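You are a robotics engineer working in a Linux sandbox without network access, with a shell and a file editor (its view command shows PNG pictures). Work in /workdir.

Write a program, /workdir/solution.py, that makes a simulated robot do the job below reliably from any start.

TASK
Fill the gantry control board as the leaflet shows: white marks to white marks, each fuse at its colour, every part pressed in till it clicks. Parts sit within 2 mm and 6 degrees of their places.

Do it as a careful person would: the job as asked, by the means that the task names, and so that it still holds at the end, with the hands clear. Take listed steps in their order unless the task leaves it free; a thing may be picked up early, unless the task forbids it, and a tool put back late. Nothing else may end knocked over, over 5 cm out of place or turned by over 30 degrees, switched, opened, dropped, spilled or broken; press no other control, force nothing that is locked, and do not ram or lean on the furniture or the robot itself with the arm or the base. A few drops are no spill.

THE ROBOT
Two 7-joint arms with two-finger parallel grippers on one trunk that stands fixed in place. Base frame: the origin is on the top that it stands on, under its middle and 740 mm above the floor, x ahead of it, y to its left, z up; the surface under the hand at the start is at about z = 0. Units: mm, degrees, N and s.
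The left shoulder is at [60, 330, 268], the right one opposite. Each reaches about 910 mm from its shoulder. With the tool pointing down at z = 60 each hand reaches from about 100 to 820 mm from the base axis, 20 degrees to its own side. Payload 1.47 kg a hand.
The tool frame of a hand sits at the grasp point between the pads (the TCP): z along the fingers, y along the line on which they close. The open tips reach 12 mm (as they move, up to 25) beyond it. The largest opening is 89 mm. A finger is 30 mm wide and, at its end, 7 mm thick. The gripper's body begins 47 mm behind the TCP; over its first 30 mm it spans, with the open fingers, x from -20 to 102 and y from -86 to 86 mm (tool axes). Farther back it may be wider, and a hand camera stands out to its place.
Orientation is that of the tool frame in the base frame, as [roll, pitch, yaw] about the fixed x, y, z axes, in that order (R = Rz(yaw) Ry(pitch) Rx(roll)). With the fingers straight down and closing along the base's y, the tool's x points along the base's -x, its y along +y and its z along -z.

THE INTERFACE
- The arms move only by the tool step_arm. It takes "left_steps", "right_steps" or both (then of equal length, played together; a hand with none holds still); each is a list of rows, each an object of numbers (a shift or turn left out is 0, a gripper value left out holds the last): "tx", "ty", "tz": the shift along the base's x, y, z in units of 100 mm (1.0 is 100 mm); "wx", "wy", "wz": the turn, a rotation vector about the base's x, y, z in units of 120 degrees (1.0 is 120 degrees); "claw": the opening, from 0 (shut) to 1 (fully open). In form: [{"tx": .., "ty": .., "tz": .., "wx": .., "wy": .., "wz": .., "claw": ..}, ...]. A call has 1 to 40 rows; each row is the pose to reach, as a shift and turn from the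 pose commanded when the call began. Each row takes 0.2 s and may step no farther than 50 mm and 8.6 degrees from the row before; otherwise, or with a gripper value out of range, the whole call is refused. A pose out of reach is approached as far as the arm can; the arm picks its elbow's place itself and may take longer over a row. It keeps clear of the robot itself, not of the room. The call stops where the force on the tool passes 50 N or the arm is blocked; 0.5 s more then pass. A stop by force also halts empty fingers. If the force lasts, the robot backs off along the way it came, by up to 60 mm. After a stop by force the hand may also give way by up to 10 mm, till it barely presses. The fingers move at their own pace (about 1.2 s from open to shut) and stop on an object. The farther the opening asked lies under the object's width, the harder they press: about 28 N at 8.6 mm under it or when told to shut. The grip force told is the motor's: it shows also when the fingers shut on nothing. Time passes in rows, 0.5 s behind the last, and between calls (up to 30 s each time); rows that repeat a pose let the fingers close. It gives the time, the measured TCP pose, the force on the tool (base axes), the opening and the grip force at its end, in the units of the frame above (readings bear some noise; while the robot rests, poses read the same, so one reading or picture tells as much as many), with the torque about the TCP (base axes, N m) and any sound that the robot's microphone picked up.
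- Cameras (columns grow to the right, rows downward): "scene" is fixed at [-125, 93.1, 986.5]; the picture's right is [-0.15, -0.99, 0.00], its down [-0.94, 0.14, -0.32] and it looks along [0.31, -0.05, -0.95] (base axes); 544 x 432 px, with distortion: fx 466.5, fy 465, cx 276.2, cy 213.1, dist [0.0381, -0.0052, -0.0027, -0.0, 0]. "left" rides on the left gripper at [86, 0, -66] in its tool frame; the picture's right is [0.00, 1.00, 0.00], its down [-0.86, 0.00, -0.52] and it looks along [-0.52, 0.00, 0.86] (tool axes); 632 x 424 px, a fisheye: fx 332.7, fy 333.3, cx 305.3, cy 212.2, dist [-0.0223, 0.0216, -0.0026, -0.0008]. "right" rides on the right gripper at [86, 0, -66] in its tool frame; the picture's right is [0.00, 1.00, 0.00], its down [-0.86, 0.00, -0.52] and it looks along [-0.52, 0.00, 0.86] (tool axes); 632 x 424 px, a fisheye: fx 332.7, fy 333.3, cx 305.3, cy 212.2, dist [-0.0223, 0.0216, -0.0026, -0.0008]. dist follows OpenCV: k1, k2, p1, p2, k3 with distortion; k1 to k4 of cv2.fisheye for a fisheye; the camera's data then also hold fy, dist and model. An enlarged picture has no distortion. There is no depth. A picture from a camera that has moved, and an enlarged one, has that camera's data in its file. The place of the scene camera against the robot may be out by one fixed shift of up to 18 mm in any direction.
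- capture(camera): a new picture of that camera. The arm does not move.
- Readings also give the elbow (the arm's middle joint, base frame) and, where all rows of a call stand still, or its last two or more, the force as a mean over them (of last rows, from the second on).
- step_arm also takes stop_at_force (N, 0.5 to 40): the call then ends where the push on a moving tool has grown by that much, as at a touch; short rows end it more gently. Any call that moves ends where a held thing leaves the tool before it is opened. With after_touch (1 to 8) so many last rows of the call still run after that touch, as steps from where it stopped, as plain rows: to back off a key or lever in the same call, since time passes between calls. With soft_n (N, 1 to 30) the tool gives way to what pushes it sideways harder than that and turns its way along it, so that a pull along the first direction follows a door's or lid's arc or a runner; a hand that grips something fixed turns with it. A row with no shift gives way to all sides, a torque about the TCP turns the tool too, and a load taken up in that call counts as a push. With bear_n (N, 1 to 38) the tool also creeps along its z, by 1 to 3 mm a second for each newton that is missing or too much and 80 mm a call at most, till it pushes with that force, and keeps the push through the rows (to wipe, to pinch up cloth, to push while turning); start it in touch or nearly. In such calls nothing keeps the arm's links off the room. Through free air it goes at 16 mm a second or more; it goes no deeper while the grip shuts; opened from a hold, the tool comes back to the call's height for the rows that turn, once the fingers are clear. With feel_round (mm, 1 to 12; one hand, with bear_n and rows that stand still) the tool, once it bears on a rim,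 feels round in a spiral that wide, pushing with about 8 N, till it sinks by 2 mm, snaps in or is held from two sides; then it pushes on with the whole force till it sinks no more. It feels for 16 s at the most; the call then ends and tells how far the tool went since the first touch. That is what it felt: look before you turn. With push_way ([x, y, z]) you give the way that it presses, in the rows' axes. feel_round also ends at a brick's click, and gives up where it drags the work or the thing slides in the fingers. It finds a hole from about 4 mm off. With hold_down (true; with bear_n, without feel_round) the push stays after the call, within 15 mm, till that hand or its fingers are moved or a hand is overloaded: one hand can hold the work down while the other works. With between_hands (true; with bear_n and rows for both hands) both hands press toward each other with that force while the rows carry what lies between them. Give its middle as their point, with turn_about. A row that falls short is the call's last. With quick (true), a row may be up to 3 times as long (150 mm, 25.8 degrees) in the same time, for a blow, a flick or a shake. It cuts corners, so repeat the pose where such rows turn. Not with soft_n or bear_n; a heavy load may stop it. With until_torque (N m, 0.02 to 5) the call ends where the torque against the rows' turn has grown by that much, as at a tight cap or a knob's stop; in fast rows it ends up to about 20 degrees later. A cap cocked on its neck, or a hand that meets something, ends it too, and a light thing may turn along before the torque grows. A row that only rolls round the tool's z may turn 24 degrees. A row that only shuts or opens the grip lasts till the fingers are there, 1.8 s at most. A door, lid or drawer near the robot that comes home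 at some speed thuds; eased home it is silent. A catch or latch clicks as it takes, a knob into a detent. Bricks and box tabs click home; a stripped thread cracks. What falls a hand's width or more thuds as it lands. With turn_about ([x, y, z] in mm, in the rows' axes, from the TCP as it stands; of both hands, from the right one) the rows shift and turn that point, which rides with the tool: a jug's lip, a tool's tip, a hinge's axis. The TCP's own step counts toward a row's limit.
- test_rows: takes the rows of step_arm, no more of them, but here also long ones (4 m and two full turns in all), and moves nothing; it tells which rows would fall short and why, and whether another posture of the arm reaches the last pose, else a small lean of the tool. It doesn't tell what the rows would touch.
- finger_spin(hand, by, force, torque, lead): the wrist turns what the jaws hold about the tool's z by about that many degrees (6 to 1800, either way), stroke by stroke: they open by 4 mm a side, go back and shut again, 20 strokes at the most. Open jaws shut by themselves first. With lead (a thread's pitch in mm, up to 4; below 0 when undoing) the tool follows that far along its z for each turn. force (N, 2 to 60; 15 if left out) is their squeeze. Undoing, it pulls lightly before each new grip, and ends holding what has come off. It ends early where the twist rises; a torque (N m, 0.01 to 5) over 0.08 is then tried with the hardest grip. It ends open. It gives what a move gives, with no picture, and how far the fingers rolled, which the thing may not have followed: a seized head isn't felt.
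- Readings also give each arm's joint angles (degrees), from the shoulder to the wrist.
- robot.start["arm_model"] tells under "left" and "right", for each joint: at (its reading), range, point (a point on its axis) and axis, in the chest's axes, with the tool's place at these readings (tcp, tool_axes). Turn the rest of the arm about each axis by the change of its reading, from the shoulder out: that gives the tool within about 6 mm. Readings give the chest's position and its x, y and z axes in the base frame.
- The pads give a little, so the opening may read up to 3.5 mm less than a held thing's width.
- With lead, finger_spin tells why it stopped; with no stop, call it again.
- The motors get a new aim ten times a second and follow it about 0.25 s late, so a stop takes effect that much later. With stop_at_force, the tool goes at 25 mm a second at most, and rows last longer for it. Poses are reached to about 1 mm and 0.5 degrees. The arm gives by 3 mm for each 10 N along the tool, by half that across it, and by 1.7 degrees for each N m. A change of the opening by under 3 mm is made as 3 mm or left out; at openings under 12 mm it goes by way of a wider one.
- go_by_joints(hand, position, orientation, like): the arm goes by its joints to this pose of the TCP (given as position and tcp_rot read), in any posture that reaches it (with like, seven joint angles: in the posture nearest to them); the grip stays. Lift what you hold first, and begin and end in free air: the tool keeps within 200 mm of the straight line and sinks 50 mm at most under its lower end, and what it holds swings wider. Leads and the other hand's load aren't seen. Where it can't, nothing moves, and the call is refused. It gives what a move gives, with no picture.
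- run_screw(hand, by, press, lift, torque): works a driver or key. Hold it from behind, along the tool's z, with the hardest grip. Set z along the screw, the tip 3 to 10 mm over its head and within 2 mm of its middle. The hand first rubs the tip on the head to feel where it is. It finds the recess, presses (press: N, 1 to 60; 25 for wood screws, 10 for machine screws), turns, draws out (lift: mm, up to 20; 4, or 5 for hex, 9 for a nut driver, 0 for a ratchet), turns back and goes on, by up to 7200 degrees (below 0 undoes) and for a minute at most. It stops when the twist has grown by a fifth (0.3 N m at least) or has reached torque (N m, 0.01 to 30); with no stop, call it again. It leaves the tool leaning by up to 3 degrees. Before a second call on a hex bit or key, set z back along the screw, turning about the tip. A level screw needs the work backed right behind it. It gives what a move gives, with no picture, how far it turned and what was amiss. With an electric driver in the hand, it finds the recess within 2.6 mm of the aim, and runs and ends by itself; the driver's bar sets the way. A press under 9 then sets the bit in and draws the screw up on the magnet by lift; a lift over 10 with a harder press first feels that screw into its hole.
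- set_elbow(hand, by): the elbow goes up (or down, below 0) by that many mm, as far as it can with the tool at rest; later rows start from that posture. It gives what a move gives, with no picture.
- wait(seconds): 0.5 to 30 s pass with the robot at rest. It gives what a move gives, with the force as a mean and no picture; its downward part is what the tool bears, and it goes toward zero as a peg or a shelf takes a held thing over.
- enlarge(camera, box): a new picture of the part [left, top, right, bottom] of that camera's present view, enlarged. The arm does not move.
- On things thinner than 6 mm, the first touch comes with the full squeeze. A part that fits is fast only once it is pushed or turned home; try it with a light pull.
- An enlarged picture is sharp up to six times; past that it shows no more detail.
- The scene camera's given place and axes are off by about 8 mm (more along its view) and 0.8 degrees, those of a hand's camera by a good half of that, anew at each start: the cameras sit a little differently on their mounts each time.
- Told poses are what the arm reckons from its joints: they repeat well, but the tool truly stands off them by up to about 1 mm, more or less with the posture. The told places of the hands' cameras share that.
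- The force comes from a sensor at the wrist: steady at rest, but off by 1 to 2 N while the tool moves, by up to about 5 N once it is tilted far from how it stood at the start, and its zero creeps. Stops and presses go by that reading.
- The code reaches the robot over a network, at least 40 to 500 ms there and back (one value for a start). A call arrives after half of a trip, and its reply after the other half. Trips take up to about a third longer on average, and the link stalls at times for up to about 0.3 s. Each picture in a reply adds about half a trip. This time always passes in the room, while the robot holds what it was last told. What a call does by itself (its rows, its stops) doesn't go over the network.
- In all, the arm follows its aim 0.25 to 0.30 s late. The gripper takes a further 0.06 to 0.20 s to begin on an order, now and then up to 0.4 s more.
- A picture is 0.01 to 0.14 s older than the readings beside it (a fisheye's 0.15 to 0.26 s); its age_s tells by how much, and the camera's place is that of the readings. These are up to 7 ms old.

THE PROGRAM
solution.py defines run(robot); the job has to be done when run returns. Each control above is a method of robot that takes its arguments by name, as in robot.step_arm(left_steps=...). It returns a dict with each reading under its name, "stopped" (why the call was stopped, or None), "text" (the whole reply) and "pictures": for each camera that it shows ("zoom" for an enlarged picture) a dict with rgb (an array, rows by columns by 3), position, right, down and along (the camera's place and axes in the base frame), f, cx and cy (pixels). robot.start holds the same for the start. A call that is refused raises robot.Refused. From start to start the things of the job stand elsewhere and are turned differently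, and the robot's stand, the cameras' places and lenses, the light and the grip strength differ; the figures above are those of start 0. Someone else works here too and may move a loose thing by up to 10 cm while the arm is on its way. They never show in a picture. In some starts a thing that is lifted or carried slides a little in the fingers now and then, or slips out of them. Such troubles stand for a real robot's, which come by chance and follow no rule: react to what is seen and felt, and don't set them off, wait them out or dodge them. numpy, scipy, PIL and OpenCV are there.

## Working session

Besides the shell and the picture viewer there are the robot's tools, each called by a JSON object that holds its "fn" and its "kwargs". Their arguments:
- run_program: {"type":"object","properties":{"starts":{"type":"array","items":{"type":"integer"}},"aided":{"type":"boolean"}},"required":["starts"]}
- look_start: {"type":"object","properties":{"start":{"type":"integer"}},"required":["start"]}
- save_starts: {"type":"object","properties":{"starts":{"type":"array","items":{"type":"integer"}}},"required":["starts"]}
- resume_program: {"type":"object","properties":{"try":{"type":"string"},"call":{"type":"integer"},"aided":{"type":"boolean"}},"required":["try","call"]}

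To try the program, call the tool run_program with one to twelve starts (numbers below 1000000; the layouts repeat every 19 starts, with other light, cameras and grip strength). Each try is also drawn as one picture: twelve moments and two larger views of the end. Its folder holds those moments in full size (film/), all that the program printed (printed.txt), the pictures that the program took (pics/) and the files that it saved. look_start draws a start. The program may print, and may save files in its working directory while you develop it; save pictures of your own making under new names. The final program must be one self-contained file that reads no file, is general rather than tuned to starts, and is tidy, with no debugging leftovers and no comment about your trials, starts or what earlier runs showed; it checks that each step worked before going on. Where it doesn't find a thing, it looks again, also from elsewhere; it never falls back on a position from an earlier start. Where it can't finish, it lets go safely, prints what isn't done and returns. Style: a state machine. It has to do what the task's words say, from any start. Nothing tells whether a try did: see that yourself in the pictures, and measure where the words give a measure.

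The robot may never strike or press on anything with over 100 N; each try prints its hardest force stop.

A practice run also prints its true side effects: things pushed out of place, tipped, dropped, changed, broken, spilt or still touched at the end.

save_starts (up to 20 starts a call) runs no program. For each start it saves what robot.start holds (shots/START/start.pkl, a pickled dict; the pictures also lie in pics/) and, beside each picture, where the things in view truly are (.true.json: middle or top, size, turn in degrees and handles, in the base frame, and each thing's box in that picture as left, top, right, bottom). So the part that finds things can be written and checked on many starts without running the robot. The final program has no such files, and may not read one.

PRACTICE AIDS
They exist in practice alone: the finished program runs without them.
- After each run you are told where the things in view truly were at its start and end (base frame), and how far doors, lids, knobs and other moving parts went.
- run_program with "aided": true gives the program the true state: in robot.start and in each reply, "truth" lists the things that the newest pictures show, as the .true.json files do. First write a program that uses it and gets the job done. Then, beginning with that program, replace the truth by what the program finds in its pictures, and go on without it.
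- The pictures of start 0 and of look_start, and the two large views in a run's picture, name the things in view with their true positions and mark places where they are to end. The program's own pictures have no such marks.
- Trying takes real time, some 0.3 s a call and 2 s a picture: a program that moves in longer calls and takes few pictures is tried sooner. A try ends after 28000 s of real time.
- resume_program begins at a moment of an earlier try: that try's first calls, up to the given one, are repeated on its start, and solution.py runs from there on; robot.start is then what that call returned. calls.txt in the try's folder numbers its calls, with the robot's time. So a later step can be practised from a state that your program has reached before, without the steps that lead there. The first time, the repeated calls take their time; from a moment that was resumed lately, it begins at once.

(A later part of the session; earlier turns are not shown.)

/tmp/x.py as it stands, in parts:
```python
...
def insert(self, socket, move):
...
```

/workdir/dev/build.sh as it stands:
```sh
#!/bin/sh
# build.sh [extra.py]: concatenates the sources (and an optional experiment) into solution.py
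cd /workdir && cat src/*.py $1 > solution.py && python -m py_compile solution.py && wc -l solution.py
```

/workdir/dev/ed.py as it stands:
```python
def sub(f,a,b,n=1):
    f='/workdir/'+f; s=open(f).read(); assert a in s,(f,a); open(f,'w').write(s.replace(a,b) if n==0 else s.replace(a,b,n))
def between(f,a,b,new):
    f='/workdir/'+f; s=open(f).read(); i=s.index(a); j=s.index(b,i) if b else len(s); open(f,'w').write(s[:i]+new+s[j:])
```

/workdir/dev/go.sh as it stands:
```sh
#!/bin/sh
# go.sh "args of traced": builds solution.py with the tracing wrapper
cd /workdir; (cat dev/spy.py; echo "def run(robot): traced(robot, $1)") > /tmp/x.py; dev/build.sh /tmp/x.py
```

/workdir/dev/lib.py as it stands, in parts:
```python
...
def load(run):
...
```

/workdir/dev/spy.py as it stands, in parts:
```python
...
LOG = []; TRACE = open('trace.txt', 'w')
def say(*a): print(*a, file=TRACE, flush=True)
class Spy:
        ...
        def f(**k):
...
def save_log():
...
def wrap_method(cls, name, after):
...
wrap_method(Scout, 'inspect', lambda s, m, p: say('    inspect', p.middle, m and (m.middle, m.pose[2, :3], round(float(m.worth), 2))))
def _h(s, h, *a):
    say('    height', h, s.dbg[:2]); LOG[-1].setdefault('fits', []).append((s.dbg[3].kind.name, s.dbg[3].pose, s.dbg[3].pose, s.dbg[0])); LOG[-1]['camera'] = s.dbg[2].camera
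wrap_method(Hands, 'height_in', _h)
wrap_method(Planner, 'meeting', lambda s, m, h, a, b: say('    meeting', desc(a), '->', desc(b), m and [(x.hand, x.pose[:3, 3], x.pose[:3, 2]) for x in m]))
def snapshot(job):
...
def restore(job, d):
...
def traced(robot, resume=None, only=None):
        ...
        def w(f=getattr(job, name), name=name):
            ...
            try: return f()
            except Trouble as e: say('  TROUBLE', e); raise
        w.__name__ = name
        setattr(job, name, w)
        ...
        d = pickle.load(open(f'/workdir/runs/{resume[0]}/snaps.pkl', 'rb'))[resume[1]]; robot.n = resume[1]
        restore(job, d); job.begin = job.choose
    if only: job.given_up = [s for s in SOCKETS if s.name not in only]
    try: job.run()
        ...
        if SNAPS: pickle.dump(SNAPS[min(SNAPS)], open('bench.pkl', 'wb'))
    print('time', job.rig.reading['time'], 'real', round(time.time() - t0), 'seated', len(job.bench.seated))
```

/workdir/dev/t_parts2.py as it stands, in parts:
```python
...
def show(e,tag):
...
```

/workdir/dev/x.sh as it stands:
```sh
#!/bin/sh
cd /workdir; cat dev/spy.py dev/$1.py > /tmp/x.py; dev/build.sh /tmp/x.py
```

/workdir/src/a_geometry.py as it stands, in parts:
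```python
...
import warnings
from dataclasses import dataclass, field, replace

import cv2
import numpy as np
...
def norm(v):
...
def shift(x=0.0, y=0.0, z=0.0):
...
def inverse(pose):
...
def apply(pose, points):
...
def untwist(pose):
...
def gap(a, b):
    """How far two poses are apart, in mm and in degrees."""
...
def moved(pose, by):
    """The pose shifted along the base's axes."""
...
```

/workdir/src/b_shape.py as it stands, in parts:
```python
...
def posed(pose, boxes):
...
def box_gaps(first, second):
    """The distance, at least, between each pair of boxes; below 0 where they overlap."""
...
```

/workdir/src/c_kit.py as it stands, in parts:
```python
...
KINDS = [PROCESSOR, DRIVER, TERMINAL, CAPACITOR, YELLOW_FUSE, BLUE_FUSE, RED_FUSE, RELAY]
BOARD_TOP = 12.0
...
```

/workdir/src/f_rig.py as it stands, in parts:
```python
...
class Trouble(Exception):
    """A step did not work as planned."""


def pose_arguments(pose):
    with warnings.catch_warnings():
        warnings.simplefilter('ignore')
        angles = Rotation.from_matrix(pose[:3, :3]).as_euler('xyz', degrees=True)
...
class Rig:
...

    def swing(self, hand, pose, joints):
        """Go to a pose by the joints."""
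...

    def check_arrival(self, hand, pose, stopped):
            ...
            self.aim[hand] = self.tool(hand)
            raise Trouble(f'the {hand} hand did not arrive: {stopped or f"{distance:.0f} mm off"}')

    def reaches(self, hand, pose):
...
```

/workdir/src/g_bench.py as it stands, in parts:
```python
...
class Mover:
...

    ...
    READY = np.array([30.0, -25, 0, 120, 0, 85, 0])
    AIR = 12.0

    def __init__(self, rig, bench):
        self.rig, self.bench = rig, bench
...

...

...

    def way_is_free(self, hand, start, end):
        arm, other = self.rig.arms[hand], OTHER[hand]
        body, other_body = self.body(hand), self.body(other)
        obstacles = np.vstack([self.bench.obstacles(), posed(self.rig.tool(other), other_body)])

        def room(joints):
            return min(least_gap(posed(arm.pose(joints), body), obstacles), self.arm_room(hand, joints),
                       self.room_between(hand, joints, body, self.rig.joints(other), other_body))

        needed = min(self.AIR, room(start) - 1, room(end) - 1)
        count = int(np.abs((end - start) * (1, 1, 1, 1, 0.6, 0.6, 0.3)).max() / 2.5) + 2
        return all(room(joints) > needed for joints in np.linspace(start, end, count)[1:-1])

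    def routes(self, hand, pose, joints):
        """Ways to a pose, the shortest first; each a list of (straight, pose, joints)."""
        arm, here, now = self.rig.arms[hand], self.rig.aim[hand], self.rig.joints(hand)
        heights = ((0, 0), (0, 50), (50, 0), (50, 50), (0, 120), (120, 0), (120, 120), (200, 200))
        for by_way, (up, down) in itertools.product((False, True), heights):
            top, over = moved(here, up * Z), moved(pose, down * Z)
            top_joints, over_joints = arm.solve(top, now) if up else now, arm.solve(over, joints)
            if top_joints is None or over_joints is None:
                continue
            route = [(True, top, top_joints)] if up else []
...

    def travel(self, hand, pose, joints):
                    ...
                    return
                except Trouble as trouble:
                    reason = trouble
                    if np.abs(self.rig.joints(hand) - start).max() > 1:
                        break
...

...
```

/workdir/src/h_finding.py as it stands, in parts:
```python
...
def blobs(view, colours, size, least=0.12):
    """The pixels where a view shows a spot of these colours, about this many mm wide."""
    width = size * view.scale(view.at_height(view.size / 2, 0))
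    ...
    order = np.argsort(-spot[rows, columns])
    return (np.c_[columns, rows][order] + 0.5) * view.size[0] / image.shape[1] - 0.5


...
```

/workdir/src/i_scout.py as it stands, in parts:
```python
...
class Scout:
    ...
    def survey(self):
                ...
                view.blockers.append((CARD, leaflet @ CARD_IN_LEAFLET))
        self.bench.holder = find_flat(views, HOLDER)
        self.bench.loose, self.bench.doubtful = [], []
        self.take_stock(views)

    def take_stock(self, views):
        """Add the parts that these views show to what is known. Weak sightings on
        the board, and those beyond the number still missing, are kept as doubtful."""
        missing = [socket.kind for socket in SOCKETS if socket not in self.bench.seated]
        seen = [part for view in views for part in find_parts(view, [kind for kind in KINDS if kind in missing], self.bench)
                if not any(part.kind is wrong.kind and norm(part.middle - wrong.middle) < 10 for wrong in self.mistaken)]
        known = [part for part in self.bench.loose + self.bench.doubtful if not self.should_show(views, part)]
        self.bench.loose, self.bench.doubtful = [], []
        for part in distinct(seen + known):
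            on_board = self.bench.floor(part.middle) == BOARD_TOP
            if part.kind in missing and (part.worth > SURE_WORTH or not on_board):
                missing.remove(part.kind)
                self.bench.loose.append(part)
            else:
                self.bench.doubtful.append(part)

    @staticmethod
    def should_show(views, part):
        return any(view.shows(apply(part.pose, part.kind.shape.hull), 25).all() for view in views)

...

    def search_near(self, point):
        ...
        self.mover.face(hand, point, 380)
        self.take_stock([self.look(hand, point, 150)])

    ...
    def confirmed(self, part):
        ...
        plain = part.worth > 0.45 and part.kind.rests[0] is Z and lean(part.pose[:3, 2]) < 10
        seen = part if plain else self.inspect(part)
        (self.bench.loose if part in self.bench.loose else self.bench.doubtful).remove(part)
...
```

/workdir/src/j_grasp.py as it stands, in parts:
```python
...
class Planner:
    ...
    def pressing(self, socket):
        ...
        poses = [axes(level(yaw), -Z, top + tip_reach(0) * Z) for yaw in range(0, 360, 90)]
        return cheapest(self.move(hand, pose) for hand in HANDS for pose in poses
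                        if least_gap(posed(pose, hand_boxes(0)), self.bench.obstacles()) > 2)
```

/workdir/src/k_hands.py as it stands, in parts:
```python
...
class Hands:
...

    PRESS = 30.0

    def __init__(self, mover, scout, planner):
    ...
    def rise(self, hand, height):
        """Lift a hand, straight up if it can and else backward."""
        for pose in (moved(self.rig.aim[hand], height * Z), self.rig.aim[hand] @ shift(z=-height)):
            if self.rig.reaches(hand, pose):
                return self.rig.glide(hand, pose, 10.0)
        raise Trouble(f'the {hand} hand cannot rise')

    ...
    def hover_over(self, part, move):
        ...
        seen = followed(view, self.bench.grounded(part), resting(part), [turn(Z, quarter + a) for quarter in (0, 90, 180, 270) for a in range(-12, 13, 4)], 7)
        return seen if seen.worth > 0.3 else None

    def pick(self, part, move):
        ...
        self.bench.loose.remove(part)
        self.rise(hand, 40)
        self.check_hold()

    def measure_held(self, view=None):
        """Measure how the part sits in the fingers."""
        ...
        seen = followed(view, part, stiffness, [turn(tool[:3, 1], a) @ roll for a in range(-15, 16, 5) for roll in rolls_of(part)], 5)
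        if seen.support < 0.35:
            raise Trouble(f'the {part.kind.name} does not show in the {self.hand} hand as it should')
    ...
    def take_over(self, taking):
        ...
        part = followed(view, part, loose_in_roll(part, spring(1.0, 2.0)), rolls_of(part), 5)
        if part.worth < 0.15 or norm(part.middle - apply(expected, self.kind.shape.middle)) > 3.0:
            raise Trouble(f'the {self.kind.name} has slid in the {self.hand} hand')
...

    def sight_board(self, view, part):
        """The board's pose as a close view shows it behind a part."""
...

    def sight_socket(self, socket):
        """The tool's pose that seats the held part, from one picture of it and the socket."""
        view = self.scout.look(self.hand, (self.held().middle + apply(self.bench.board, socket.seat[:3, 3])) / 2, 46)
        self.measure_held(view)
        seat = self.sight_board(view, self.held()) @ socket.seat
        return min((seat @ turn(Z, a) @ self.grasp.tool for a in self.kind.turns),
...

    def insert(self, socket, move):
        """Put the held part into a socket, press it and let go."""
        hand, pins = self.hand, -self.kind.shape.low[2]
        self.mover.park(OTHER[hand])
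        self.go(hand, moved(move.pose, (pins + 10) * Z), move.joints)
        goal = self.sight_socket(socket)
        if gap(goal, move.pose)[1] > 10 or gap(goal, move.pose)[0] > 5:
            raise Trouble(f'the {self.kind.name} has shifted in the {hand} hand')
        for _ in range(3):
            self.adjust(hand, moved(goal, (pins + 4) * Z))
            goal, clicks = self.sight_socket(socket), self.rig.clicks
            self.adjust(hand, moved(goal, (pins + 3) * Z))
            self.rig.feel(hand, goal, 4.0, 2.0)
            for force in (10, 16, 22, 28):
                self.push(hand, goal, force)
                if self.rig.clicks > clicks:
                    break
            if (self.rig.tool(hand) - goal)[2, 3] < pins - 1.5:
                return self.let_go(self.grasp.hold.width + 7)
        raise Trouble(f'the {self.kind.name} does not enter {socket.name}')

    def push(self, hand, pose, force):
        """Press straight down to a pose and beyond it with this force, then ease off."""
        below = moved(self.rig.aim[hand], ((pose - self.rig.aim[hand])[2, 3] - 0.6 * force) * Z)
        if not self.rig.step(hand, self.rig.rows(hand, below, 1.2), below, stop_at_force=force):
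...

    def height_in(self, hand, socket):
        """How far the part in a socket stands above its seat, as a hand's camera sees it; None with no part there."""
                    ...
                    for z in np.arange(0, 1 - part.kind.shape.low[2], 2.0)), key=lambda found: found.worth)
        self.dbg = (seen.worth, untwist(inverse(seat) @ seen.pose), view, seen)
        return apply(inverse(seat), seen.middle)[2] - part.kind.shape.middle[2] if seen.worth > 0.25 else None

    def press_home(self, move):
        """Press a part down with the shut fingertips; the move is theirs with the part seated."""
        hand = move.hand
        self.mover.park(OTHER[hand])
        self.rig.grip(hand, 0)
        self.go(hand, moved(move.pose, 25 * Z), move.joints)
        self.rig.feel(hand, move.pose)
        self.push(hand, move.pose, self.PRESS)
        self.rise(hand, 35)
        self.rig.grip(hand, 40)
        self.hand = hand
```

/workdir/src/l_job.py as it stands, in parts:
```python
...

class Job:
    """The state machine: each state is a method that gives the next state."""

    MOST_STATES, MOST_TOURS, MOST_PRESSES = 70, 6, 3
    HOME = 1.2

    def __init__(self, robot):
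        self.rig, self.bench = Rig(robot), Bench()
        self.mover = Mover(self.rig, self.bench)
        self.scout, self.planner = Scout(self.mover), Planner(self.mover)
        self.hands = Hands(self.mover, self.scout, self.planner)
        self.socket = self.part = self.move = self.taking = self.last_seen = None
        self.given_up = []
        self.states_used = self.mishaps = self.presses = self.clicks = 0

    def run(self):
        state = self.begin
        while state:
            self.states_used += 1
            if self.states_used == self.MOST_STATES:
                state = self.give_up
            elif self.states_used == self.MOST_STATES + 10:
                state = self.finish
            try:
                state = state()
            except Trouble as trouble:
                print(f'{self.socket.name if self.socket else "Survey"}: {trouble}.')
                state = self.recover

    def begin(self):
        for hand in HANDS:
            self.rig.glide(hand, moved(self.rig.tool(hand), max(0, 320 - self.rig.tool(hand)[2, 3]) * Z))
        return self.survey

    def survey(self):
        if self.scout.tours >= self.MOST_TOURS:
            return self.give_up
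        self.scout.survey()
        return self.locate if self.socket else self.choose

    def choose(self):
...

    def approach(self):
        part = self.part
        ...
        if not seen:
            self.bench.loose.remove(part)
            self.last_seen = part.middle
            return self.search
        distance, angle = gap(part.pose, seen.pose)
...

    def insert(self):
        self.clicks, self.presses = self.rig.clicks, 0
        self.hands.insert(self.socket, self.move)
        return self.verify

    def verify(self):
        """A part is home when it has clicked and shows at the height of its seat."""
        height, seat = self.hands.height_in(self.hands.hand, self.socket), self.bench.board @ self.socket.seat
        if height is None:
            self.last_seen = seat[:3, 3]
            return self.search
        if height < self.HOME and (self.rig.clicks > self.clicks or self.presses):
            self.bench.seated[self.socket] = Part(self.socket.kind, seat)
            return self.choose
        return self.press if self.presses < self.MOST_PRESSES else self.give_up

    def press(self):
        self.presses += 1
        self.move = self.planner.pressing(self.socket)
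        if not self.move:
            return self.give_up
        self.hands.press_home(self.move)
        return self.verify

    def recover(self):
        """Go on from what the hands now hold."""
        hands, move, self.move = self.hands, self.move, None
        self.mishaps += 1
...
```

```bash
cd /workdir; python - <<'E'
import sys; sys.path.insert(0,'dev')
from ed import *
# rig
sub('src/f_rig.py','''    """A step did not work as planned."""
''','''    """A step did not work as planned."""


class Stopped(Trouble):
    """A move was cut short by a force or by a part that left the fingers."""
''')
sub('src/f_rig.py','''            raise Trouble(f'the {hand} hand did not arrive: {stopped or f"{distance:.0f} mm off"}')
''','''            if stopped:
                raise Stopped(f'the {hand} hand was {stopped}')
            raise Trouble(f'the {hand} hand ends {distance:.0f} mm from its aim')
''')
sub('src/f_rig.py','''    def swing(self''','''    def bear(self, hand, force, rows, **options):
        """Press straight down with a force for a number of rows. Tells whether something clicked."""
        clicks = self.clicks
        self.step(hand, [{'tz': 0.0}] * rows, bear_n=force, push_way=(-Z).tolist(), **options)
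        return self.clicks > clicks

    def swing(self''')
# mover
sub('src/g_bench.py',"    AIR = 12.0\n","    AIR = 12.0\n    CRUISING_HEIGHT = 60.0\n")
between('src/g_bench.py',"    def way_is_free","    def routes",'''    def way_is_free(self, hand, start, end):
        """Whether the arm can swing between two postures clear of what is known. It also keeps above
        whatever else may lie on the table, but for a steep way up and down at the two ends."""
        arm, other = self.rig.arms[hand], OTHER[hand]
        body, other_body = self.body(hand), self.body(other)
        obstacles = np.vstack([self.bench.obstacles(), posed(self.rig.tool(other), other_body)])
        ends = [posed(arm.pose(joints), body) for joints in (start, end)]

        def room(joints):
            return min(least_gap(posed(arm.pose(joints), body), obstacles), self.arm_room(hand, joints),
                       self.room_between(hand, joints, body, self.rig.joints(other), other_body))

        def high_enough(joints):
            boxes = posed(arm.pose(joints), body)
            allowed = [box_gaps(at, TABLE)[:, 0] - 10 + 1.2 * np.linalg.norm((boxes - at)[:, :2], axis=1) for at in ends]
            return (box_gaps(boxes, TABLE)[:, 0] > np.minimum(np.minimum(*allowed), self.CRUISING_HEIGHT)).all()

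        needed = min(self.AIR, room(start) - 1, room(end) - 1)
        count = int(np.abs((end - start) * (1, 1, 1, 1, 0.6, 0.6, 0.3)).max() / 2.5) + 2
        return all(high_enough(joints) and room(joints) > needed for joints in np.linspace(start, end, count)[1:-1])

''')
sub('src/g_bench.py','''                    return
                except Trouble as trouble:
''','''                    return
                except Stopped:
                    raise
                except Trouble as trouble:
''')
E
grep -n "except Trouble" src/*.py
```

```text
src/g_bench.py:181:                except Trouble as trouble:
src/g_bench.py:222:            except Trouble:
src/i_scout.py:32:            except Trouble:
src/i_scout.py:116:        except Trouble:
src/k_hands.py:117:        except Trouble:
src/l_job.py:30:            except Trouble as trouble:
src/l_job.py:165:            except Trouble as trouble:
```

```bash
cd /workdir; python - <<'E'
import sys; sys.path.insert(0,'dev')
from ed import *
between('src/k_hands.py',"    def insert(self","    def height_in",'''    def insert(self, socket, move):
        """Put the held part into a socket, press it and let go. Tells whether it clicked."""
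        hand, pins = self.hand, -self.kind.shape.low[2]
        self.mover.park(OTHER[hand])
        self.go(hand, moved(move.pose, (pins + 10) * Z), move.joints)
        goal = self.sight_socket(socket)
        for force, search in self.PUSHES:
            self.adjust(hand, moved(goal, (pins + 4) * Z))
            goal = self.sight_socket(socket)
            if gap(goal, move.pose)[1] > 10 or gap(goal, move.pose)[0] > 6:
                self.rise(hand, 20)
                raise Trouble(f'the {self.kind.name} has shifted in the {hand} hand')
            self.adjust(hand, moved(goal, (pins + 2.5) * Z))
            clicked = self.rig.bear(hand, force, 3, feel_round=search)
            if not clicked and (self.rig.tool(hand) - goal)[2, 3] < pins / 2:
                goal = self.sight_socket(socket, 0.2)
            if clicked or (self.rig.tool(hand) - goal)[2, 3] < pins / 2:
                self.let_go(self.grasp.hold.width + 7)
                return clicked
            self.adjust(hand, moved(self.rig.tool(hand), 8 * Z))
        self.rise(hand, 20)
        raise Trouble(f'the {self.kind.name} does not enter {socket.name}')

''')
sub('src/k_hands.py',"    PRESS = 30.0\n","    # For each try at a socket: the push, and how widely the part feels round for its hole.\n    PUSHES = ((28, 3), (34, 5))\n")
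sub('src/k_hands.py',"def measure_held(self, view=None):","def measure_held(self, view=None, least_support=0.45):")
sub('src/k_hands.py',"if seen.support < 0.35:","if seen.support < least_support:")
sub('src/k_hands.py',"def sight_socket(self, socket):","def sight_socket(self, socket, least_support=0.45):")
sub('src/k_hands.py',"self.measure_held(view)\n","self.measure_held(view, least_support)\n")
sub('src/k_hands.py',"        self.dbg = (seen.worth, untwist(inverse(seat) @ seen.pose), view, seen)\n","")
between('src/k_hands.py',"    def press_home",None,'''    def press_home(self, move):
        """Press a part down with the shut fingertips; the move is theirs with the part seated.
        Tells whether it clicked."""
        hand = move.hand
        self.mover.park(OTHER[hand])
        self.rig.grip(hand, 0)
        self.go(hand, moved(move.pose, 25 * Z), move.joints)
        self.rig.feel(hand, move.pose)
        clicked = self.rig.bear(hand, 30, 14, soft_n=4)
        self.rise(hand, 35)
        self.rig.grip(hand, 40)
        self.hand = hand
        return clicked
''')
sub('src/k_hands.py',"        self.rise(hand, 40)\n","        self.rise(hand, 65)\n")
sub('src/k_hands.py',"return seen if seen.worth > 0.3 else None","return seen if seen.worth > 0.3 or (seen.worth > 0.12 and seen.support > 0.7) else None")
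sub('src/k_hands.py',"if part.worth < 0.15 or norm(part.middle","if part.support < 0.4 or norm(part.middle")
sub('src/k_hands.py','''        for pose in (moved(self.rig.aim[hand], height * Z), self.rig.aim[hand] @ shift(z=-height)):
            if self.rig.reaches(hand, pose):
                return self.rig.glide(hand, pose, 10.0)
''','''        for up in (height, height / 2):
            for pose in (moved(self.rig.aim[hand], up * Z), self.rig.aim[hand] @ shift(z=-up)):
                if self.rig.reaches(hand, pose):
                    return self.rig.glide(hand, pose, 10.0)
''')

# scout
between('src/i_scout.py',"        self.bench.holder = find_flat","    @staticmethod\n    def should_show",'''        self.bench.holder = find_flat(views, HOLDER)
        self.take_stock(views)

    def take_stock(self, views):
        """Add the parts that these views show to what is known. Weak sightings on
        the board, and those beyond the number still missing, are kept as doubtful."""
        missing = [socket.kind for socket in SOCKETS if socket not in self.bench.seated]
        seen = [part for view in views for part in find_parts(view, [kind for kind in KINDS if kind in missing], self.bench)
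                if not any(part.kind is wrong.kind and norm(part.middle - wrong.middle) < 10 for wrong in self.mistaken)]
        known = self.bench.loose + self.bench.doubtful
        for part in known:
            part.worth *= 0.5 if self.should_show(views, part) else 1.0
        self.bench.loose, self.bench.doubtful = [], []
        for part in distinct(seen + known):
            least = SURE_WORTH if self.bench.floor(part.middle) == BOARD_TOP else LEAST_WORTH
            if part.kind in missing and (part.worth > least or part in known and part.worth > least / 2):
                missing.remove(part.kind)
                self.bench.loose.append(part)
            else:
                self.bench.doubtful.append(part)

''')
E
sed -n '/^def find_parts/,/^def distinct/p' src/h_finding.py
```

```text
def find_parts(view, kinds, bench):
    """The parts of these kinds that a view seems to show."""
    parts = []
    for kind in kinds:
        spots = [spot for spot in view.at_height(blobs(view, kind.colours, 1.1 * kind.shape.span), 10)
                 if view.shows(spot + 0.7 * kind.shape.span * np.array([X, Y, -X, -Y])).all()
                 and all(norm((spot - part.middle)[:2]) > 12 for part in bench.seated.values())]
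        parts += [part_at_rest(view, kind, view.project(spot), bench, 0.45 * kind.shape.span) for spot in spots[:18]]
    return [part for part in parts if part and part.worth > LEAST_WORTH]


def distinct(parts):
```

```bash
cd /workdir; python - <<'E'
import sys; sys.path.insert(0,'dev')
from ed import *
sub('src/h_finding.py','''    """The pixels where a view shows a spot of these colours, about this many mm wide."""''','''    """The spots of these colours, about this many mm wide, that a view shows: their
    places a little above the table and their strengths, the strongest first."""''')
sub('src/h_finding.py','''    return (np.c_[columns, rows][order] + 0.5) * view.size[0] / image.shape[1] - 0.5
''','''    pixels = (np.c_[columns, rows][order] + 0.5) * view.size[0] / image.shape[1] - 0.5
    return zip(view.at_height(pixels, 10), spot[rows, columns][order])
''')
between('src/h_finding.py',"def find_parts","def distinct",'''def spots_of(view, kind, others):
    """The spots in a view that have the colour of a kind of part and are none of these others."""
    return [(spot, strength) for spot, strength in blobs(view, kind.colours, 1.1 * kind.shape.span)
            if view.shows(spot + 0.7 * kind.shape.span * np.array([X, Y, -X, -Y])).all()
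            and all(norm((spot - other.middle)[:2]) > 12 for other in others)]


def find_parts(view, kinds, bench):
    """The parts of these kinds that a view seems to show."""
    parts = [part_at_rest(view, kind, view.project(spot), bench, 0.45 * kind.shape.span)
             for kind in kinds for spot, _ in spots_of(view, kind, bench.seated.values())[:18]]
    return [part for part in parts if part and part.worth > LEAST_WORTH]


''')
between('src/i_scout.py',"    def take_stock","    @staticmethod\n    def should_show",'''    def take_stock(self, views, near=None):
        """Add the parts that these views show to what is known. Weak sightings on the board, those beyond
        the number still missing and mere spots in the colour of a missing part are kept as doubtful."""
        missing = [socket.kind for socket in SOCKETS if socket not in self.bench.seated]
        seen = [part for view in views for part in find_parts(view, [kind for kind in KINDS if kind in missing], self.bench)
                if not any(part.kind is wrong.kind and norm(part.middle - wrong.middle) < 10 for wrong in self.mistaken)]
        trusted, known = self.bench.loose, self.bench.loose + self.bench.doubtful
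        for part in known:
            part.worth *= 0.5 if self.should_show(views, part) else 1.0
        self.bench.loose, self.bench.doubtful = [], []
        for part in distinct(seen + known):
            least = SURE_WORTH if self.bench.floor(part.middle) == BOARD_TOP else LEAST_WORTH
            if part.kind in missing and (part.worth > least or part in trusted):
                missing.remove(part.kind)
                self.bench.loose.append(part)
            elif part.worth > LEAST_WORTH:
                self.bench.doubtful.append(part)
        for kind in KINDS:
            self.bench.doubtful += self.guesses(views, kind, near) if kind in missing else []

    def guesses(self, views, kind, near):
        """Where a part might lie that has the look of none at rest; near a point, or else off the board."""
        guesses = []
        others = [*self.bench.seated.values(), *self.bench.loose, *(part for part in self.mistaken if part.kind is kind)]
        for spot, strength in (found for view in views for found in spots_of(view, kind, others)):
            floor = self.bench.floor(spot)
            chance = floor != BOARD_TOP if near is None else np.exp(-norm((spot - near)[:2]) / 70)
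            pose = about_middle(kind.shape, np.eye(4), np.r_[spot[:2], floor + 0.5 * kind.shape.span])
            guesses.append(Part(kind, pose, LEAST_WORTH * min(strength * chance, 1.0)))
        return [guess for guess in distinct(guesses)[:3] if guess.worth > 0.01]

''')
sub('src/i_scout.py',"self.take_stock([self.look(hand, point, 150)])","self.take_stock([self.look(hand, point, 150)], point)")

between('src/l_job.py',"class Job:","    def approach",'''class Job:
    """The state machine: each state is a method that gives the next state."""

    # The most that one socket may take, and how high a seated part may seem to stand.
    MOST_STATES, MOST_TOURS, MOST_PRESSES = 70, 3, 3
    HOME = 2.0

    def __init__(self, robot):
        self.rig, self.bench = Rig(robot), Bench()
        self.mover = Mover(self.rig, self.bench)
        self.scout, self.planner = Scout(self.mover), Planner(self.mover)
        self.hands = Hands(self.mover, self.scout, self.planner)
        self.socket = self.part = self.move = self.taking = self.last_seen = None
        self.agenda = SOCKETS * 2
        self.states_used = self.mishaps = self.tours = self.presses = 0
        self.clicked = False

    def run(self):
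        state = self.begin
        while state:
            self.states_used += 1
            if self.states_used == self.MOST_STATES:
                state = self.give_up
            elif self.states_used == self.MOST_STATES + 10:
                state = self.finish
            try:
                state = state()
            except (Trouble, ArithmeticError, LookupError, ValueError, cv2.error) as trouble:
                print(f'{self.socket.name if self.socket else "Survey"}: {trouble}.')
                state = self.recover

    def begin(self):
        for hand in HANDS:
            self.rig.glide(hand, moved(self.rig.tool(hand), max(0, 320 - self.rig.tool(hand)[2, 3]) * Z))
        return self.survey

    def survey(self):
        if self.tours == self.MOST_TOURS:
            return self.give_up
        self.tours += 1
        self.scout.survey()
        return self.locate if self.socket else self.choose

    def choose(self):
        """Turn to the leaflet's next step. Steps that failed come up once more at the end."""
        self.agenda = [socket for socket in self.agenda if socket not in self.bench.seated]
        self.socket = self.agenda.pop(0) if self.agenda else None
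        self.part = self.move = None
        self.states_used = self.mishaps = self.tours = 0
        self.planner.barred.clear()
        return self.locate if self.socket else self.finish

    def locate(self):
        """Choose a loose part for the socket, and measure it closely unless it plainly stands upright."""
        kind, self.move = self.socket.kind, None
        parts = ([part for part in self.bench.loose if part.kind is kind]
                 or [part for part in self.bench.doubtful if part.kind is kind])
        if not parts:
            return self.survey
        self.part = max(parts, key=lambda part: part.worth)
        self.part = self.scout.confirmed(self.part)
        return self.approach if self.part else self.locate

    def search(self):
        self.scout.search_near(self.last_seen)
        return self.locate

''')
sub('src/l_job.py','''            self.bench.loose.remove(part)
            self.last_seen = part.middle
''','''            self.planner.bar(self.move.hand, self.move.pose)
            part.worth, self.last_seen = 0.1, part.middle
''')
between('src/l_job.py',"    def insert(self)","    def recover",'''    def insert(self):
        self.presses = 0
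        self.clicked = self.hands.insert(self.socket, self.move)
        self.part = self.move = None
        return self.verify

    def verify(self):
        """A part is home when it has clicked, or been pressed once more, and shows at the height of its seat."""
        seat = self.bench.board @ self.socket.seat
        height = self.hands.height_in(self.socket)
        if height is None:
            self.last_seen = seat[:3, 3]
            return self.search
        if height < self.HOME and (self.clicked or self.presses):
            self.bench.seated[self.socket] = Part(self.socket.kind, seat)
            return self.choose
        return self.press if self.presses < self.MOST_PRESSES else self.give_up

    def press(self):
        self.presses += 1
        self.move = self.planner.pressing(self.socket)
        if not self.move:
            return self.give_up
        self.clicked = self.hands.press_home(self.move)
        return self.verify

''')
E
sed -n '/def recover/,$p' src/l_job.py
```

```text
    def recover(self):
        """Go on from what the hands now hold."""
        hands, move, self.move = self.hands, self.move, None
        self.mishaps += 1
        if not self.socket:
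            return self.begin
        if hands.grasp and self.rig.opening(hands.hand) < 1.0:
            self.last_seen = hands.held().middle
            hands.let_go(40)
            return self.search
        if move:
            self.planner.bar(move.hand, move.pose)
        if hands.grasp:
            return self.route if self.mishaps % 3 and hands.grips(hands.hand, hands.grasp.hold) else self.lay_down
        if self.part:
            self.part.worth = 0.0
        return self.locate

    def give_up(self):
        self.states_used = max(self.states_used, self.MOST_STATES)
        if self.hands.grasp:
            return self.lay_down
        self.given_up += [self.socket] if self.socket else SOCKETS
        return self.choose

    def finish(self):
        for hand in HANDS:
            try:
                self.mover.park(hand)
            except Trouble as trouble:
                print(f'Parking: {trouble}.')
        missing = [socket.name for socket in SOCKETS if socket not in self.bench.seated]
        print('Not done: ' + ', '.join(missing) if missing else 'All parts are seated.')


def run(robot):
    Job(robot).run()
```

```bash
cd /workdir; python - <<'E'
import sys; sys.path.insert(0,'dev')
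from ed import *
between('src/l_job.py',"    def insert(self)","def run(robot)",'''    def insert(self):
        self.clicked = self.hands.insert(self.socket, self.move)
        self.bench.seated[self.socket] = Part(self.socket.kind, self.bench.board @ self.socket.seat)
        self.part = self.move = None
        return self.verify

    def verify(self):
        """A part is home when it has clicked, or been pressed once more, and shows at the height of its seat."""
        height = self.hands.height_in(self.socket)
        if height is None:
            self.last_seen, self.presses = self.bench.seated.pop(self.socket).middle, 0
            return self.search
        if height < self.HOME and (self.clicked or self.presses):
            self.done.append(self.socket)
            return self.choose
        return self.press if self.presses < self.MOST_PRESSES else self.give_up

    def press(self):
        self.presses += 1
        self.move = self.planner.pressing(self.socket)
        if not self.move:
            return self.give_up
        self.clicked = self.hands.press_home(self.move)
        return self.verify

    def recover(self):
        """Go on from what the hands now hold."""
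        hands, move, self.move = self.hands, self.move, None
        self.mishaps += 1
        if not self.socket:
            return self.begin
        if hands.grasp and self.rig.grip(hands.hand, 0) < 1.0:
            self.last_seen = hands.held().middle
            hands.let_go(40)
            return self.search
        if move:
            self.planner.bar(move.hand, move.pose)
        if hands.grasp:
            return self.route if self.mishaps % 3 and hands.grips(hands.hand, hands.grasp.hold) else self.lay_down
        if self.part:
            self.part.worth = 0.0
        return self.verify if self.socket in self.bench.seated else self.locate

    def give_up(self):
        self.states_used = max(self.states_used, self.MOST_STATES)
        if self.hands.grasp:
            return self.lay_down
        return self.choose if self.socket else self.finish

    def finish(self):
        """Leave the hands empty and clear of the work, and tell what is not done."""
        steps = [self.hands.lower_and_let_go] if self.hands.grasp else []
        for step in steps + [partial(self.mover.park, hand) for hand in HANDS]:
            try:
                step()
            except Trouble as trouble:
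                print(f'Finish: {trouble}.')
        missing = [socket.name for socket in SOCKETS if socket not in self.done]
        print('Not done: ' + ', '.join(missing) if missing else 'All parts are seated.')


''')
sub('src/a_geometry.py',"from dataclasses import dataclass, field, replace\n","from dataclasses import dataclass, field, replace\nfrom functools import partial\n")
sub('src/l_job.py',"        self.agenda = SOCKETS * 2\n","        self.agenda, self.done = SOCKETS * 2, []\n")
between('src/l_job.py',"        self.agenda = [socket for socket","    def locate",'''        self.agenda = [socket for socket in self.agenda if socket not in self.done]
        self.socket = self.agenda.pop(0) if self.agenda else None
        self.part = self.move = None
        self.states_used = self.mishaps = self.tours = self.presses = self.clicked = 0
        self.planner.barred.clear()
        if not self.socket:
            return self.finish
        return self.verify if self.socket in self.bench.seated else self.locate

''')
between('src/k_hands.py',"    def height_in","    def press_home",'''    def height_seen(self, hand, socket):
        """How far the part in a socket stands above its seat, as a hand's camera sees it; or None."""
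        part = self.bench.seated[socket]
        view = self.scout.look(hand, part.middle, 46, socket)
        seat = self.sight_board(view, part) @ socket.seat
        stiffness = spring((0.15, 0.15, 2), (1.5, 1.5, 0.5))
        seen = max((judged([view], part.kind, fit_edges([view], part.kind.shape, seat @ shift(z=z), stiffness, (1.6, 0.9, 0.5)))
                    for z in np.arange(0, 1 - part.kind.shape.low[2], 2.0)), key=lambda found: found.worth)
        return apply(inverse(seat), seen.middle)[2] - part.kind.shape.middle[2] if seen.worth > 0.25 else None

    def height_in(self, socket):
        """The same, from where the hand stands or else from two other sides; None with no part there."""
        middle = self.bench.seated[socket].middle
        for bearings in ((), (180, 135, 225), (90, 270, 0)):
            try:
                if bearings:
                    self.hand = self.scout.nearer_hand(middle)
                    self.mover.face(self.hand, middle, 215, (30, 40), bearings)
                height = self.height_seen(self.hand, socket)
            except Stopped:
                raise
            except Trouble:
                continue
            if height is not None:
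                return height
        return None

''')
sub('src/k_hands.py',"    def sight_board",'''    def lower_and_let_go(self):
        """Set the held part down on whatever is under it."""
        tool = self.rig.tool(self.hand)
        self.rig.step(self.hand, self.rig.rows(self.hand, moved(tool, -tool[2, 3] * Z), 4.0), stop_at_force=4.0)
        self.let_go(self.grasp.hold.width + 10)

    def sight_board''')
sub('src/j_grasp.py','''        return cheapest(self.move(hand, pose) for hand in HANDS for pose in poses
                        if least_gap(posed(pose, hand_boxes(0)), self.bench.obstacles()) > 2)''','''        obstacles = self.bench.obstacles(self.bench.seated[socket])
        return cheapest(self.move(hand, pose) for hand in HANDS for pose in poses
                        if least_gap(posed(pose, hand_boxes(0)), obstacles) > 2)''')
between('src/i_scout.py',"        seen = part if plain",None,'''        seen, trusted = part if plain else self.inspect(part), part in self.bench.loose
        (self.bench.loose if trusted else self.bench.doubtful).remove(part)
        if seen:
            self.bench.loose.append(self.bench.grounded(seen))
            return self.bench.loose[-1]
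        self.mistaken.append(part)
        if trusted:
            self.search_near(part.middle)
        return None
''')
between('dev/spy.py',"def _h(s","wrap_method(Planner, 'meeting'","wrap_method(Hands, 'height_seen', lambda s, h, *a: say(f'    height#{len(LOG)-1}', h))\n")
sub('dev/spy.py',"restore(job, d); job.begin = job.choose\n    if only: job.given_up = [s for s in SOCKETS if s.name not in only]","restore(job, d); job.begin = job.choose; job.done = list(job.bench.seated)\n    if only: job.agenda = [s for s in SOCKETS if s.name in only]")
sub('dev/spy.py',"len(job.bench.seated))","len(job.done))")
sub('dev/spy.py',"except Trouble as e: say('  TROUBLE', e); raise","except Trouble as e: say('  TROUBLE', e); raise\n            except Exception: say('  BUG', traceback.format_exc()[-900:]); raise")
E
grep -n "s.n += 1" -B8 dev/spy.py; head -30 runs/023_start4/calls.txt; grep -c . runs/023_start4/calls.txt; tail -3 runs/023_start4/trace.txt
```

```text
9-    def __init__(s, robot):
10-        s.r = robot; s.start = robot.start; s.Refused = robot.Refused; s.last = dict(robot.start); s.tag = None; s.n = 0; s.job = None
11-    def __getattr__(s, name):
12-        def f(**k):
13-            try:
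14-                r = getattr(s.r, name)(**k)
15-            except s.Refused as e:
16-                say('      REFUSED', name, str(e)[:200]); raise
17:            s.n += 1
1 1.0 s step_arm
2 1.9 s step_arm
3 4.4 s go_by_joints
4 6.0 s step_arm
5 9.1 s go_by_joints
6 10.3 s go_by_joints
7 11.4 s wait
8 11.4 s enlarge
9 12.7 s go_by_joints
10 13.8 s wait
11 13.9 s enlarge
12 16.1 s go_by_joints
13 17.2 s wait
14 17.2 s enlarge
15 19.3 s go_by_joints
16 20.4 s wait
17 20.4 s enlarge
18 22.2 s go_by_joints
19 23.2 s wait
20 23.3 s enlarge
21 25.2 s go_by_joints
22 26.3 s wait
23 26.4 s enlarge
24 29.0 s go_by_joints
25 31.3 s go_by_joints
26 32.4 s wait
27 32.4 s enlarge
28 34.0 s go_by_joints
29 35.1 s wait
30 35.2 s enlarge
476
    height -0.15636311540091796 (np.float64(0.5835109852219241), array([ 0.  , -0.16, -0.16,  0.53, -0.2 , -0.06]))
[475 t=637 real=711] choose RELAY A
[475 t=637 real=711] finish None
```

```bash
cd /workdir; python - <<'E'
import sys; sys.path.insert(0,'dev')
from ed import *
between('dev/spy.py',"SNAPS = {}",None,'''def freeze(o, memo):
    if id(o) in memo: return memo[id(o)]
    if isinstance(o, Kind): return {'@': 'kind', 'n': o.name}
    if isinstance(o, Socket): return {'@': 'socket', 'n': o.name}
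    if isinstance(o, (Part, Grasp, Move, Hold)):
        memo[id(o)] = d = {'@': type(o).__name__}; d['v'] = {k: freeze(v, memo) for k, v in vars(o).items()}; return d
    if isinstance(o, dict): return {'@': 'dict', 'v': [(freeze(k, memo), freeze(v, memo)) for k, v in o.items()]}
    if isinstance(o, (list, tuple)): return type(o)(freeze(v, memo) for v in o)
    return o.copy() if isinstance(o, np.ndarray) else o
def thaw(o, memo):
    if isinstance(o, (list, tuple)): return type(o)(thaw(v, memo) for v in o)
    if not isinstance(o, dict): return o
    if id(o) in memo: return memo[id(o)]
    t = o['@']
    if t == 'kind': return next(k for k in KINDS if k.name == o['n'])
    if t == 'socket': return next(k for k in SOCKETS if k.name == o['n'])
    if t == 'dict': return {thaw(k, memo): thaw(v, memo) for k, v in o['v']}
    memo[id(o)] = r = globals()[t](**{k: thaw(v, memo) for k, v in o['v'].items()}); return r
def holders(job): return dict(job=job, bench=job.bench, mover=job.mover, hands=job.hands, scout=job.scout, planner=job.planner, rig=job.rig)
SKIP = ('rig', 'bench', 'mover', 'hands', 'scout', 'planner', 'robot', 'reading', 'arms', 'lenses', 'postures')
def full(job): return freeze({n: {k: v for k, v in vars(o).items() if k not in SKIP and not callable(v)} for n, o in holders(job).items()}, {})
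def unfull(job, d):
    for n, attrs in thaw(d, {}).items(): vars(holders(job)[n]).update(attrs)
SNAPS = {}; STATES = []
def traced(robot, resume=None, only=None, state=None):
    """resume=(run, call) restores the bench at a choose; state=(run, index) restores everything at any state"""
    robot = Spy(robot); t0 = time.time(); old = resume or state
    if old:
        first = f'/workdir/runs/{old[0]}/start.pkl'
        first = pickle.load(open(first if os.path.exists(first) else f'/workdir/shots/{old[0].split("start")[1]}/start.pkl', 'rb'))
        now = {**first, **robot.start, 'pictures': first['pictures']}
        robot.start = first; job = Job(robot); job.rig.reading = dict(now); robot.last = dict(now)
    else:
        job = Job(robot)
    pickle.dump({k: v for k, v in robot.start.items()}, open('start.pkl', 'wb'))
    for name in [n for n in vars(Job) if not n.startswith('_') and n != 'run' and callable(getattr(Job, n)) and getattr(Job, n).__code__.co_argcount == 1]:
        def w(f=getattr(job, name), name=name):
            robot.tag = (name, job.socket and job.socket.name)
            if name == 'choose': SNAPS[robot.n] = snapshot(job)
            say(f'[S{len(STATES)} c{robot.n} t={job.rig.reading["time"]:.0f} real={time.time() - t0:.0f}] {name} {job.socket and job.socket.name}')
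            STATES.append(dict(name=name, n=robot.n, time=job.rig.reading['time'], state=full(job), reading={a: b for a, b in job.rig.reading.items() if a not in ('pictures', 'text', 'truth')}))
            try: return f()
            except Trouble as e: say('  TROUBLE', e); raise
            except Exception: say('  BUG', traceback.format_exc()[-900:]); raise
        w.__name__ = name
        setattr(job, name, w)
    if resume:
        d = pickle.load(open(f'/workdir/runs/{resume[0]}/snaps.pkl', 'rb'))[resume[1]]; robot.n = resume[1]
        restore(job, d); job.begin = job.choose; job.done = list(job.bench.seated)
    if state:
        d = pickle.load(open(f'/workdir/runs/{state[0]}/states.pkl', 'rb'))[state[1]]; robot.n = d['n']
        unfull(job, d['state']); job.rig.reading = {**d['reading'], **{k: v for k, v in now.items() if k in d['reading'] and first.get(k) is not v}}; job.begin = getattr(job, d['name'])
    if only is not None: job.agenda = [s for s in SOCKETS if s.name in only]
    try: job.run()
    except Exception: print(traceback.format_exc()[-900:])
    finally:
        save_log(); pickle.dump(SNAPS, open('snaps.pkl', 'wb')); pickle.dump(STATES, open('states.pkl', 'wb'))
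        if SNAPS: pickle.dump(SNAPS[min(SNAPS)], open('bench.pkl', 'wb'))
    print('time', job.rig.reading['time'], 'real', round(time.time() - t0), 'seated', len(job.done))
''')
E
cat > dev/at.py <<'E'
"""at.py RUN index: the calls.txt number for a state"""
import sys,pickle,glob
run=glob.glob(f'/workdir/runs/{sys.argv[1]}*')[0]; S=pickle.load(open(run+'/states.pkl','rb'))[int(sys.argv[2])]
C=[l.split() for l in open(run+'/calls.txt')]
print(run.split('/')[-1],S['name'],'my n',S['n'],'time',S['time'],[' '.join(c) for c in C if abs(float(c[1])-S['time'])<0.25])
E
dev/go.sh ""
```

```text
2369 solution.py
```

{"fn": "run_program", "kwargs": {"starts": [0,1]}}

```text
start 0: the program ran to its end; ended at 894 s after 733 calls; force stops 1, the hardest at 50 N; side effects: none; picture: runs/024_start0/film.png
truly, at the start (base frame, mm): purple stepper driver middle [117.0, 226.0, 12.0], turned -151.0 degrees; green terminal block middle [575.0, -215.0, 12.0], turned 99.0 degrees; purple stepper driver middle [84.0, 151.0, 12.0], turned -47.0 degrees; green terminal block middle [249.0, -136.0, 12.0], turned 177.0 degrees; purple stepper driver middle [259.0, 252.0, 12.0], turned -65.0 degrees; green terminal block middle [399.0, -85.0, 7.0], turned 83.0 degrees; red fuse middle [149.0, -100.0, 3.0], turned 109.0 degrees; blue fuse middle [161.0, -231.0, 3.0], turned 3.0 degrees; yellow fuse middle [466.0, -212.0, 3.0], turned -87.0 degrees; black relay middle [344.0, 241.0, 18.0], turned -160.0 degrees; black relay middle [147.0, 31.0, 18.0], turned 35.0 degrees; blue processor module middle [403.0, -5.0, 10.0], turned -108.0 degrees; brown capacitor middle [410.0, -118.0, 9.0], turned -81.0 degrees; pink parts holder middle [335.0, -195.0, 8.0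], turned -90.0 degrees; control board leaflet middle [569.0, 52.0, 133.0], turned -90.0 degrees; white puzzle piece middle [380.0, -368.0, 16.0], turned 96.0 degrees
truly, at the end (base frame, mm): purple stepper driver middle [301.0, 77.0, 26.0], turned -90.0 degrees; green terminal block middle [351.0, 77.0, 27.0], turned -91.0 degrees; purple stepper driver middle [301.0, 29.0, 26.0], turned -90.0 degrees; green terminal block middle [351.0, 125.0, 26.0], turned -90.0 degrees; purple stepper driver middle [301.0, 125.0, 26.0], turned -90.0 degrees; green terminal block middle [351.0, 29.0, 26.0], turned -90.0 degrees; red fuse middle [149.0, -100.0, 3.0], turned 109.0 degrees; blue fuse middle [161.0, -231.0, 3.0], turned 3.0 degrees; yellow fuse middle [466.0, -212.0, 3.0], turned -87.0 degrees; black relay middle [344.0, 241.0, 18.0], turned -160.0 degrees; black relay middle [147.0, 31.0, 18.0], turned 35.0 degrees; blue processor module middle [317.0, -58.0, 24.0], turned -90.0 degrees; brown capacitor middle [286.0, -5.0, 21.0], turned 24.0 degrees; pink puzzle piece middle [340.0, -475.0, 16.0], turned 176.0 degrees; dark output flange middle [302.0, 550.0, 26.0], turned -80.0 degrees; white puzzle piece middle [380.0, -368.0, 16.0], turned 96.0 degrees
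stop); the commanded pose is now the measured one.
2200 uF: the capacitor does not show in the right hand as it should.
2200 uF: the capacitor has slid in the left hand.
2200 uF: the right hand cannot get there (go_by_joints was refused: it found no way there; nothing moved).
2200 uF: the right hand cannot get there (go_by_joints was refused: it found no way there; nothing moved).
2200 uF: the right hand cannot get there (go_by_joints was refused: it found no way there; nothing moved).
2200 uF: the right hand cannot get there (go_by_joints was refused: it found no way there; nothing moved).
2200 uF: the right hand cannot get there (go_by_joints was refused: it found no way there; nothing moved).
2200 uF: the right hand cannot get there (go_by_joints was refused: it found no way there; nothing moved).
2200 uF: the right hand cannot get there (go_by_joints was refused: it found no way there; nothing moved).
2200 uF: the right hand cannot get there (go_by_joints was refused: it found no way there; nothing moved).
2200 uF: the right hand cannot get there (go_by_joints was refused: it found no way there; nothing moved).
2200 uF: the right hand cannot get there (go_by_joints was refused: it found no way there; nothing moved).
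2200 uF: the right hand cannot get there (go_by_joints was refused: it found no way there; nothing moved).
2200 uF: the right hand cannot get there (go_by_joints was refused: it found no way there; nothing moved).
2200 uF: the right hand cannot get there (go_by_joints was refused: it found no way there; nothing moved).
2200 uF: the right hand cannot get there (go_by_joints was refused: it found no way there; nothing moved).
2200 uF: the right hand cannot get there (go_by_joints was refused: it found no way there; nothing moved).
2200 uF: the right hand cannot get there (go_by_joints was refused: it found no way there; nothing moved).
2200 uF: the right hand cannot get there (go_by_joints was refused: it found no way there; nothing moved).
2200 uF: the right hand cannot get there (go_by_joints was refused: it found no way there; nothing moved).
2200 uF: the right hand cannot get there (go_by_joints was refused: it found no way there; nothing moved).
2200 uF: the right hand cannot get there (go_by_joints was refused: it found no way there; nothing moved).
2200 uF: the right hand cannot get there (go_by_joints was refused: it found no way there; nothing moved).
Not done: 2200 uF, 20 A, 15 A, 10 A, RELAY A, RELAY B
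time 893.6 real 883 seated 7

start 1: the program ran to its end; ended at 182 s after 166 calls; force stops 0; side effects: none; picture: runs/024_start1/film.png
truly, at the start (base frame, mm): purple stepper driver middle [491.0, 310.0, 12.0], turned -59.0 degrees; green terminal block middle [263.0, 43.0, 7.0], turned -7.0 degrees; purple stepper driver middle [179.0, 215.0, 12.0], turned 16.0 degrees; green terminal block middle [505.0, 262.0, 12.0], turned 79.0 degrees; purple stepper driver middle [144.0, 394.0, 12.0], turned 19.0 degrees; green terminal block middle [273.0, -142.0, 12.0], turned 102.0 degrees; red fuse middle [219.0, 42.0, 3.0], turned 139.0 degrees; blue fuse middle [294.0, -18.0, 3.0], turned 7.0 degrees; yellow fuse middle [201.0, -121.0, 3.0], turned -80.0 degrees; black relay middle [327.0, 357.0, 18.0], turned 24.0 degrees; black relay middle [325.0, 470.0, 18.0], turned 13.0 degrees; blue processor module middle [224.0, 374.0, 10.0], turned 157.0 degrees; brown capacitor middle [256.0, -31.0, 9.0], turned -1.0 degrees; dark output flange middle [352.0, 700.0, 26.0], turned -80.0 degrees; pink parts holder middle [385.0, -45.0, 8.0], turned -90.0 degrees; teal lobed disc middle [246.0, 646.0, 5.0], turned -58.0 degrees
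truly, at the end (base frame, mm): purple stepper driver middle [491.0, 310.0, 12.0], turned -59.0 degrees; green terminal block middle [263.0, 43.0, 7.0], turned -7.0 degrees; purple stepper driver middle [179.0, 215.0, 12.0], turned 16.0 degrees; green terminal block middle [505.0, 262.0, 12.0], turned 79.0 degrees; purple stepper driver middle [144.0, 394.0, 12.0], turned 19.0 degrees; green terminal block middle [273.0, -142.0, 12.0], turned 102.0 degrees; red fuse middle [219.0, 42.0, 3.0], turned 139.0 degrees; blue fuse middle [294.0, -18.0, 3.0], turned 7.0 degrees; yellow fuse middle [201.0, -121.0, 3.0], turned -80.0 degrees; black relay middle [327.0, 357.0, 18.0], turned 24.0 degrees; black relay middle [325.0, 470.0, 18.0], turned 13.0 degrees; blue processor module middle [224.0, 374.0, 10.0], turned 157.0 degrees; brown capacitor middle [256.0, -31.0, 9.0], turned -1.0 degrees; wooden puzzle frame middle [365.0, -490.0, 9.0], turned -90.0 degrees; pink puzzle piece middle [390.0, -325.0, 16.0], turned 176.0 degrees; red puzzle piece middle [280.0, -330.0, 16.0], turned 10.0 degrees
Survey: the right hand cannot get there (go_by_joints was refused: it found no way there; nothing moved).
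Survey: the right hand cannot get there (go_by_joints was refused: it found no way there; nothing moved).
Survey: the right hand cannot get there (go_by_joints was refused: it found no way there; nothing moved).
Not done: PROCESSOR, DRIVER X, DRIVER Y, DRIVER Z, MOTOR X, MOTOR Y, MOTOR Z, 2200 uF, 20 A, 15 A, 10 A, RELAY A, RELAY B
time 182.2 real 138 seated 0
```

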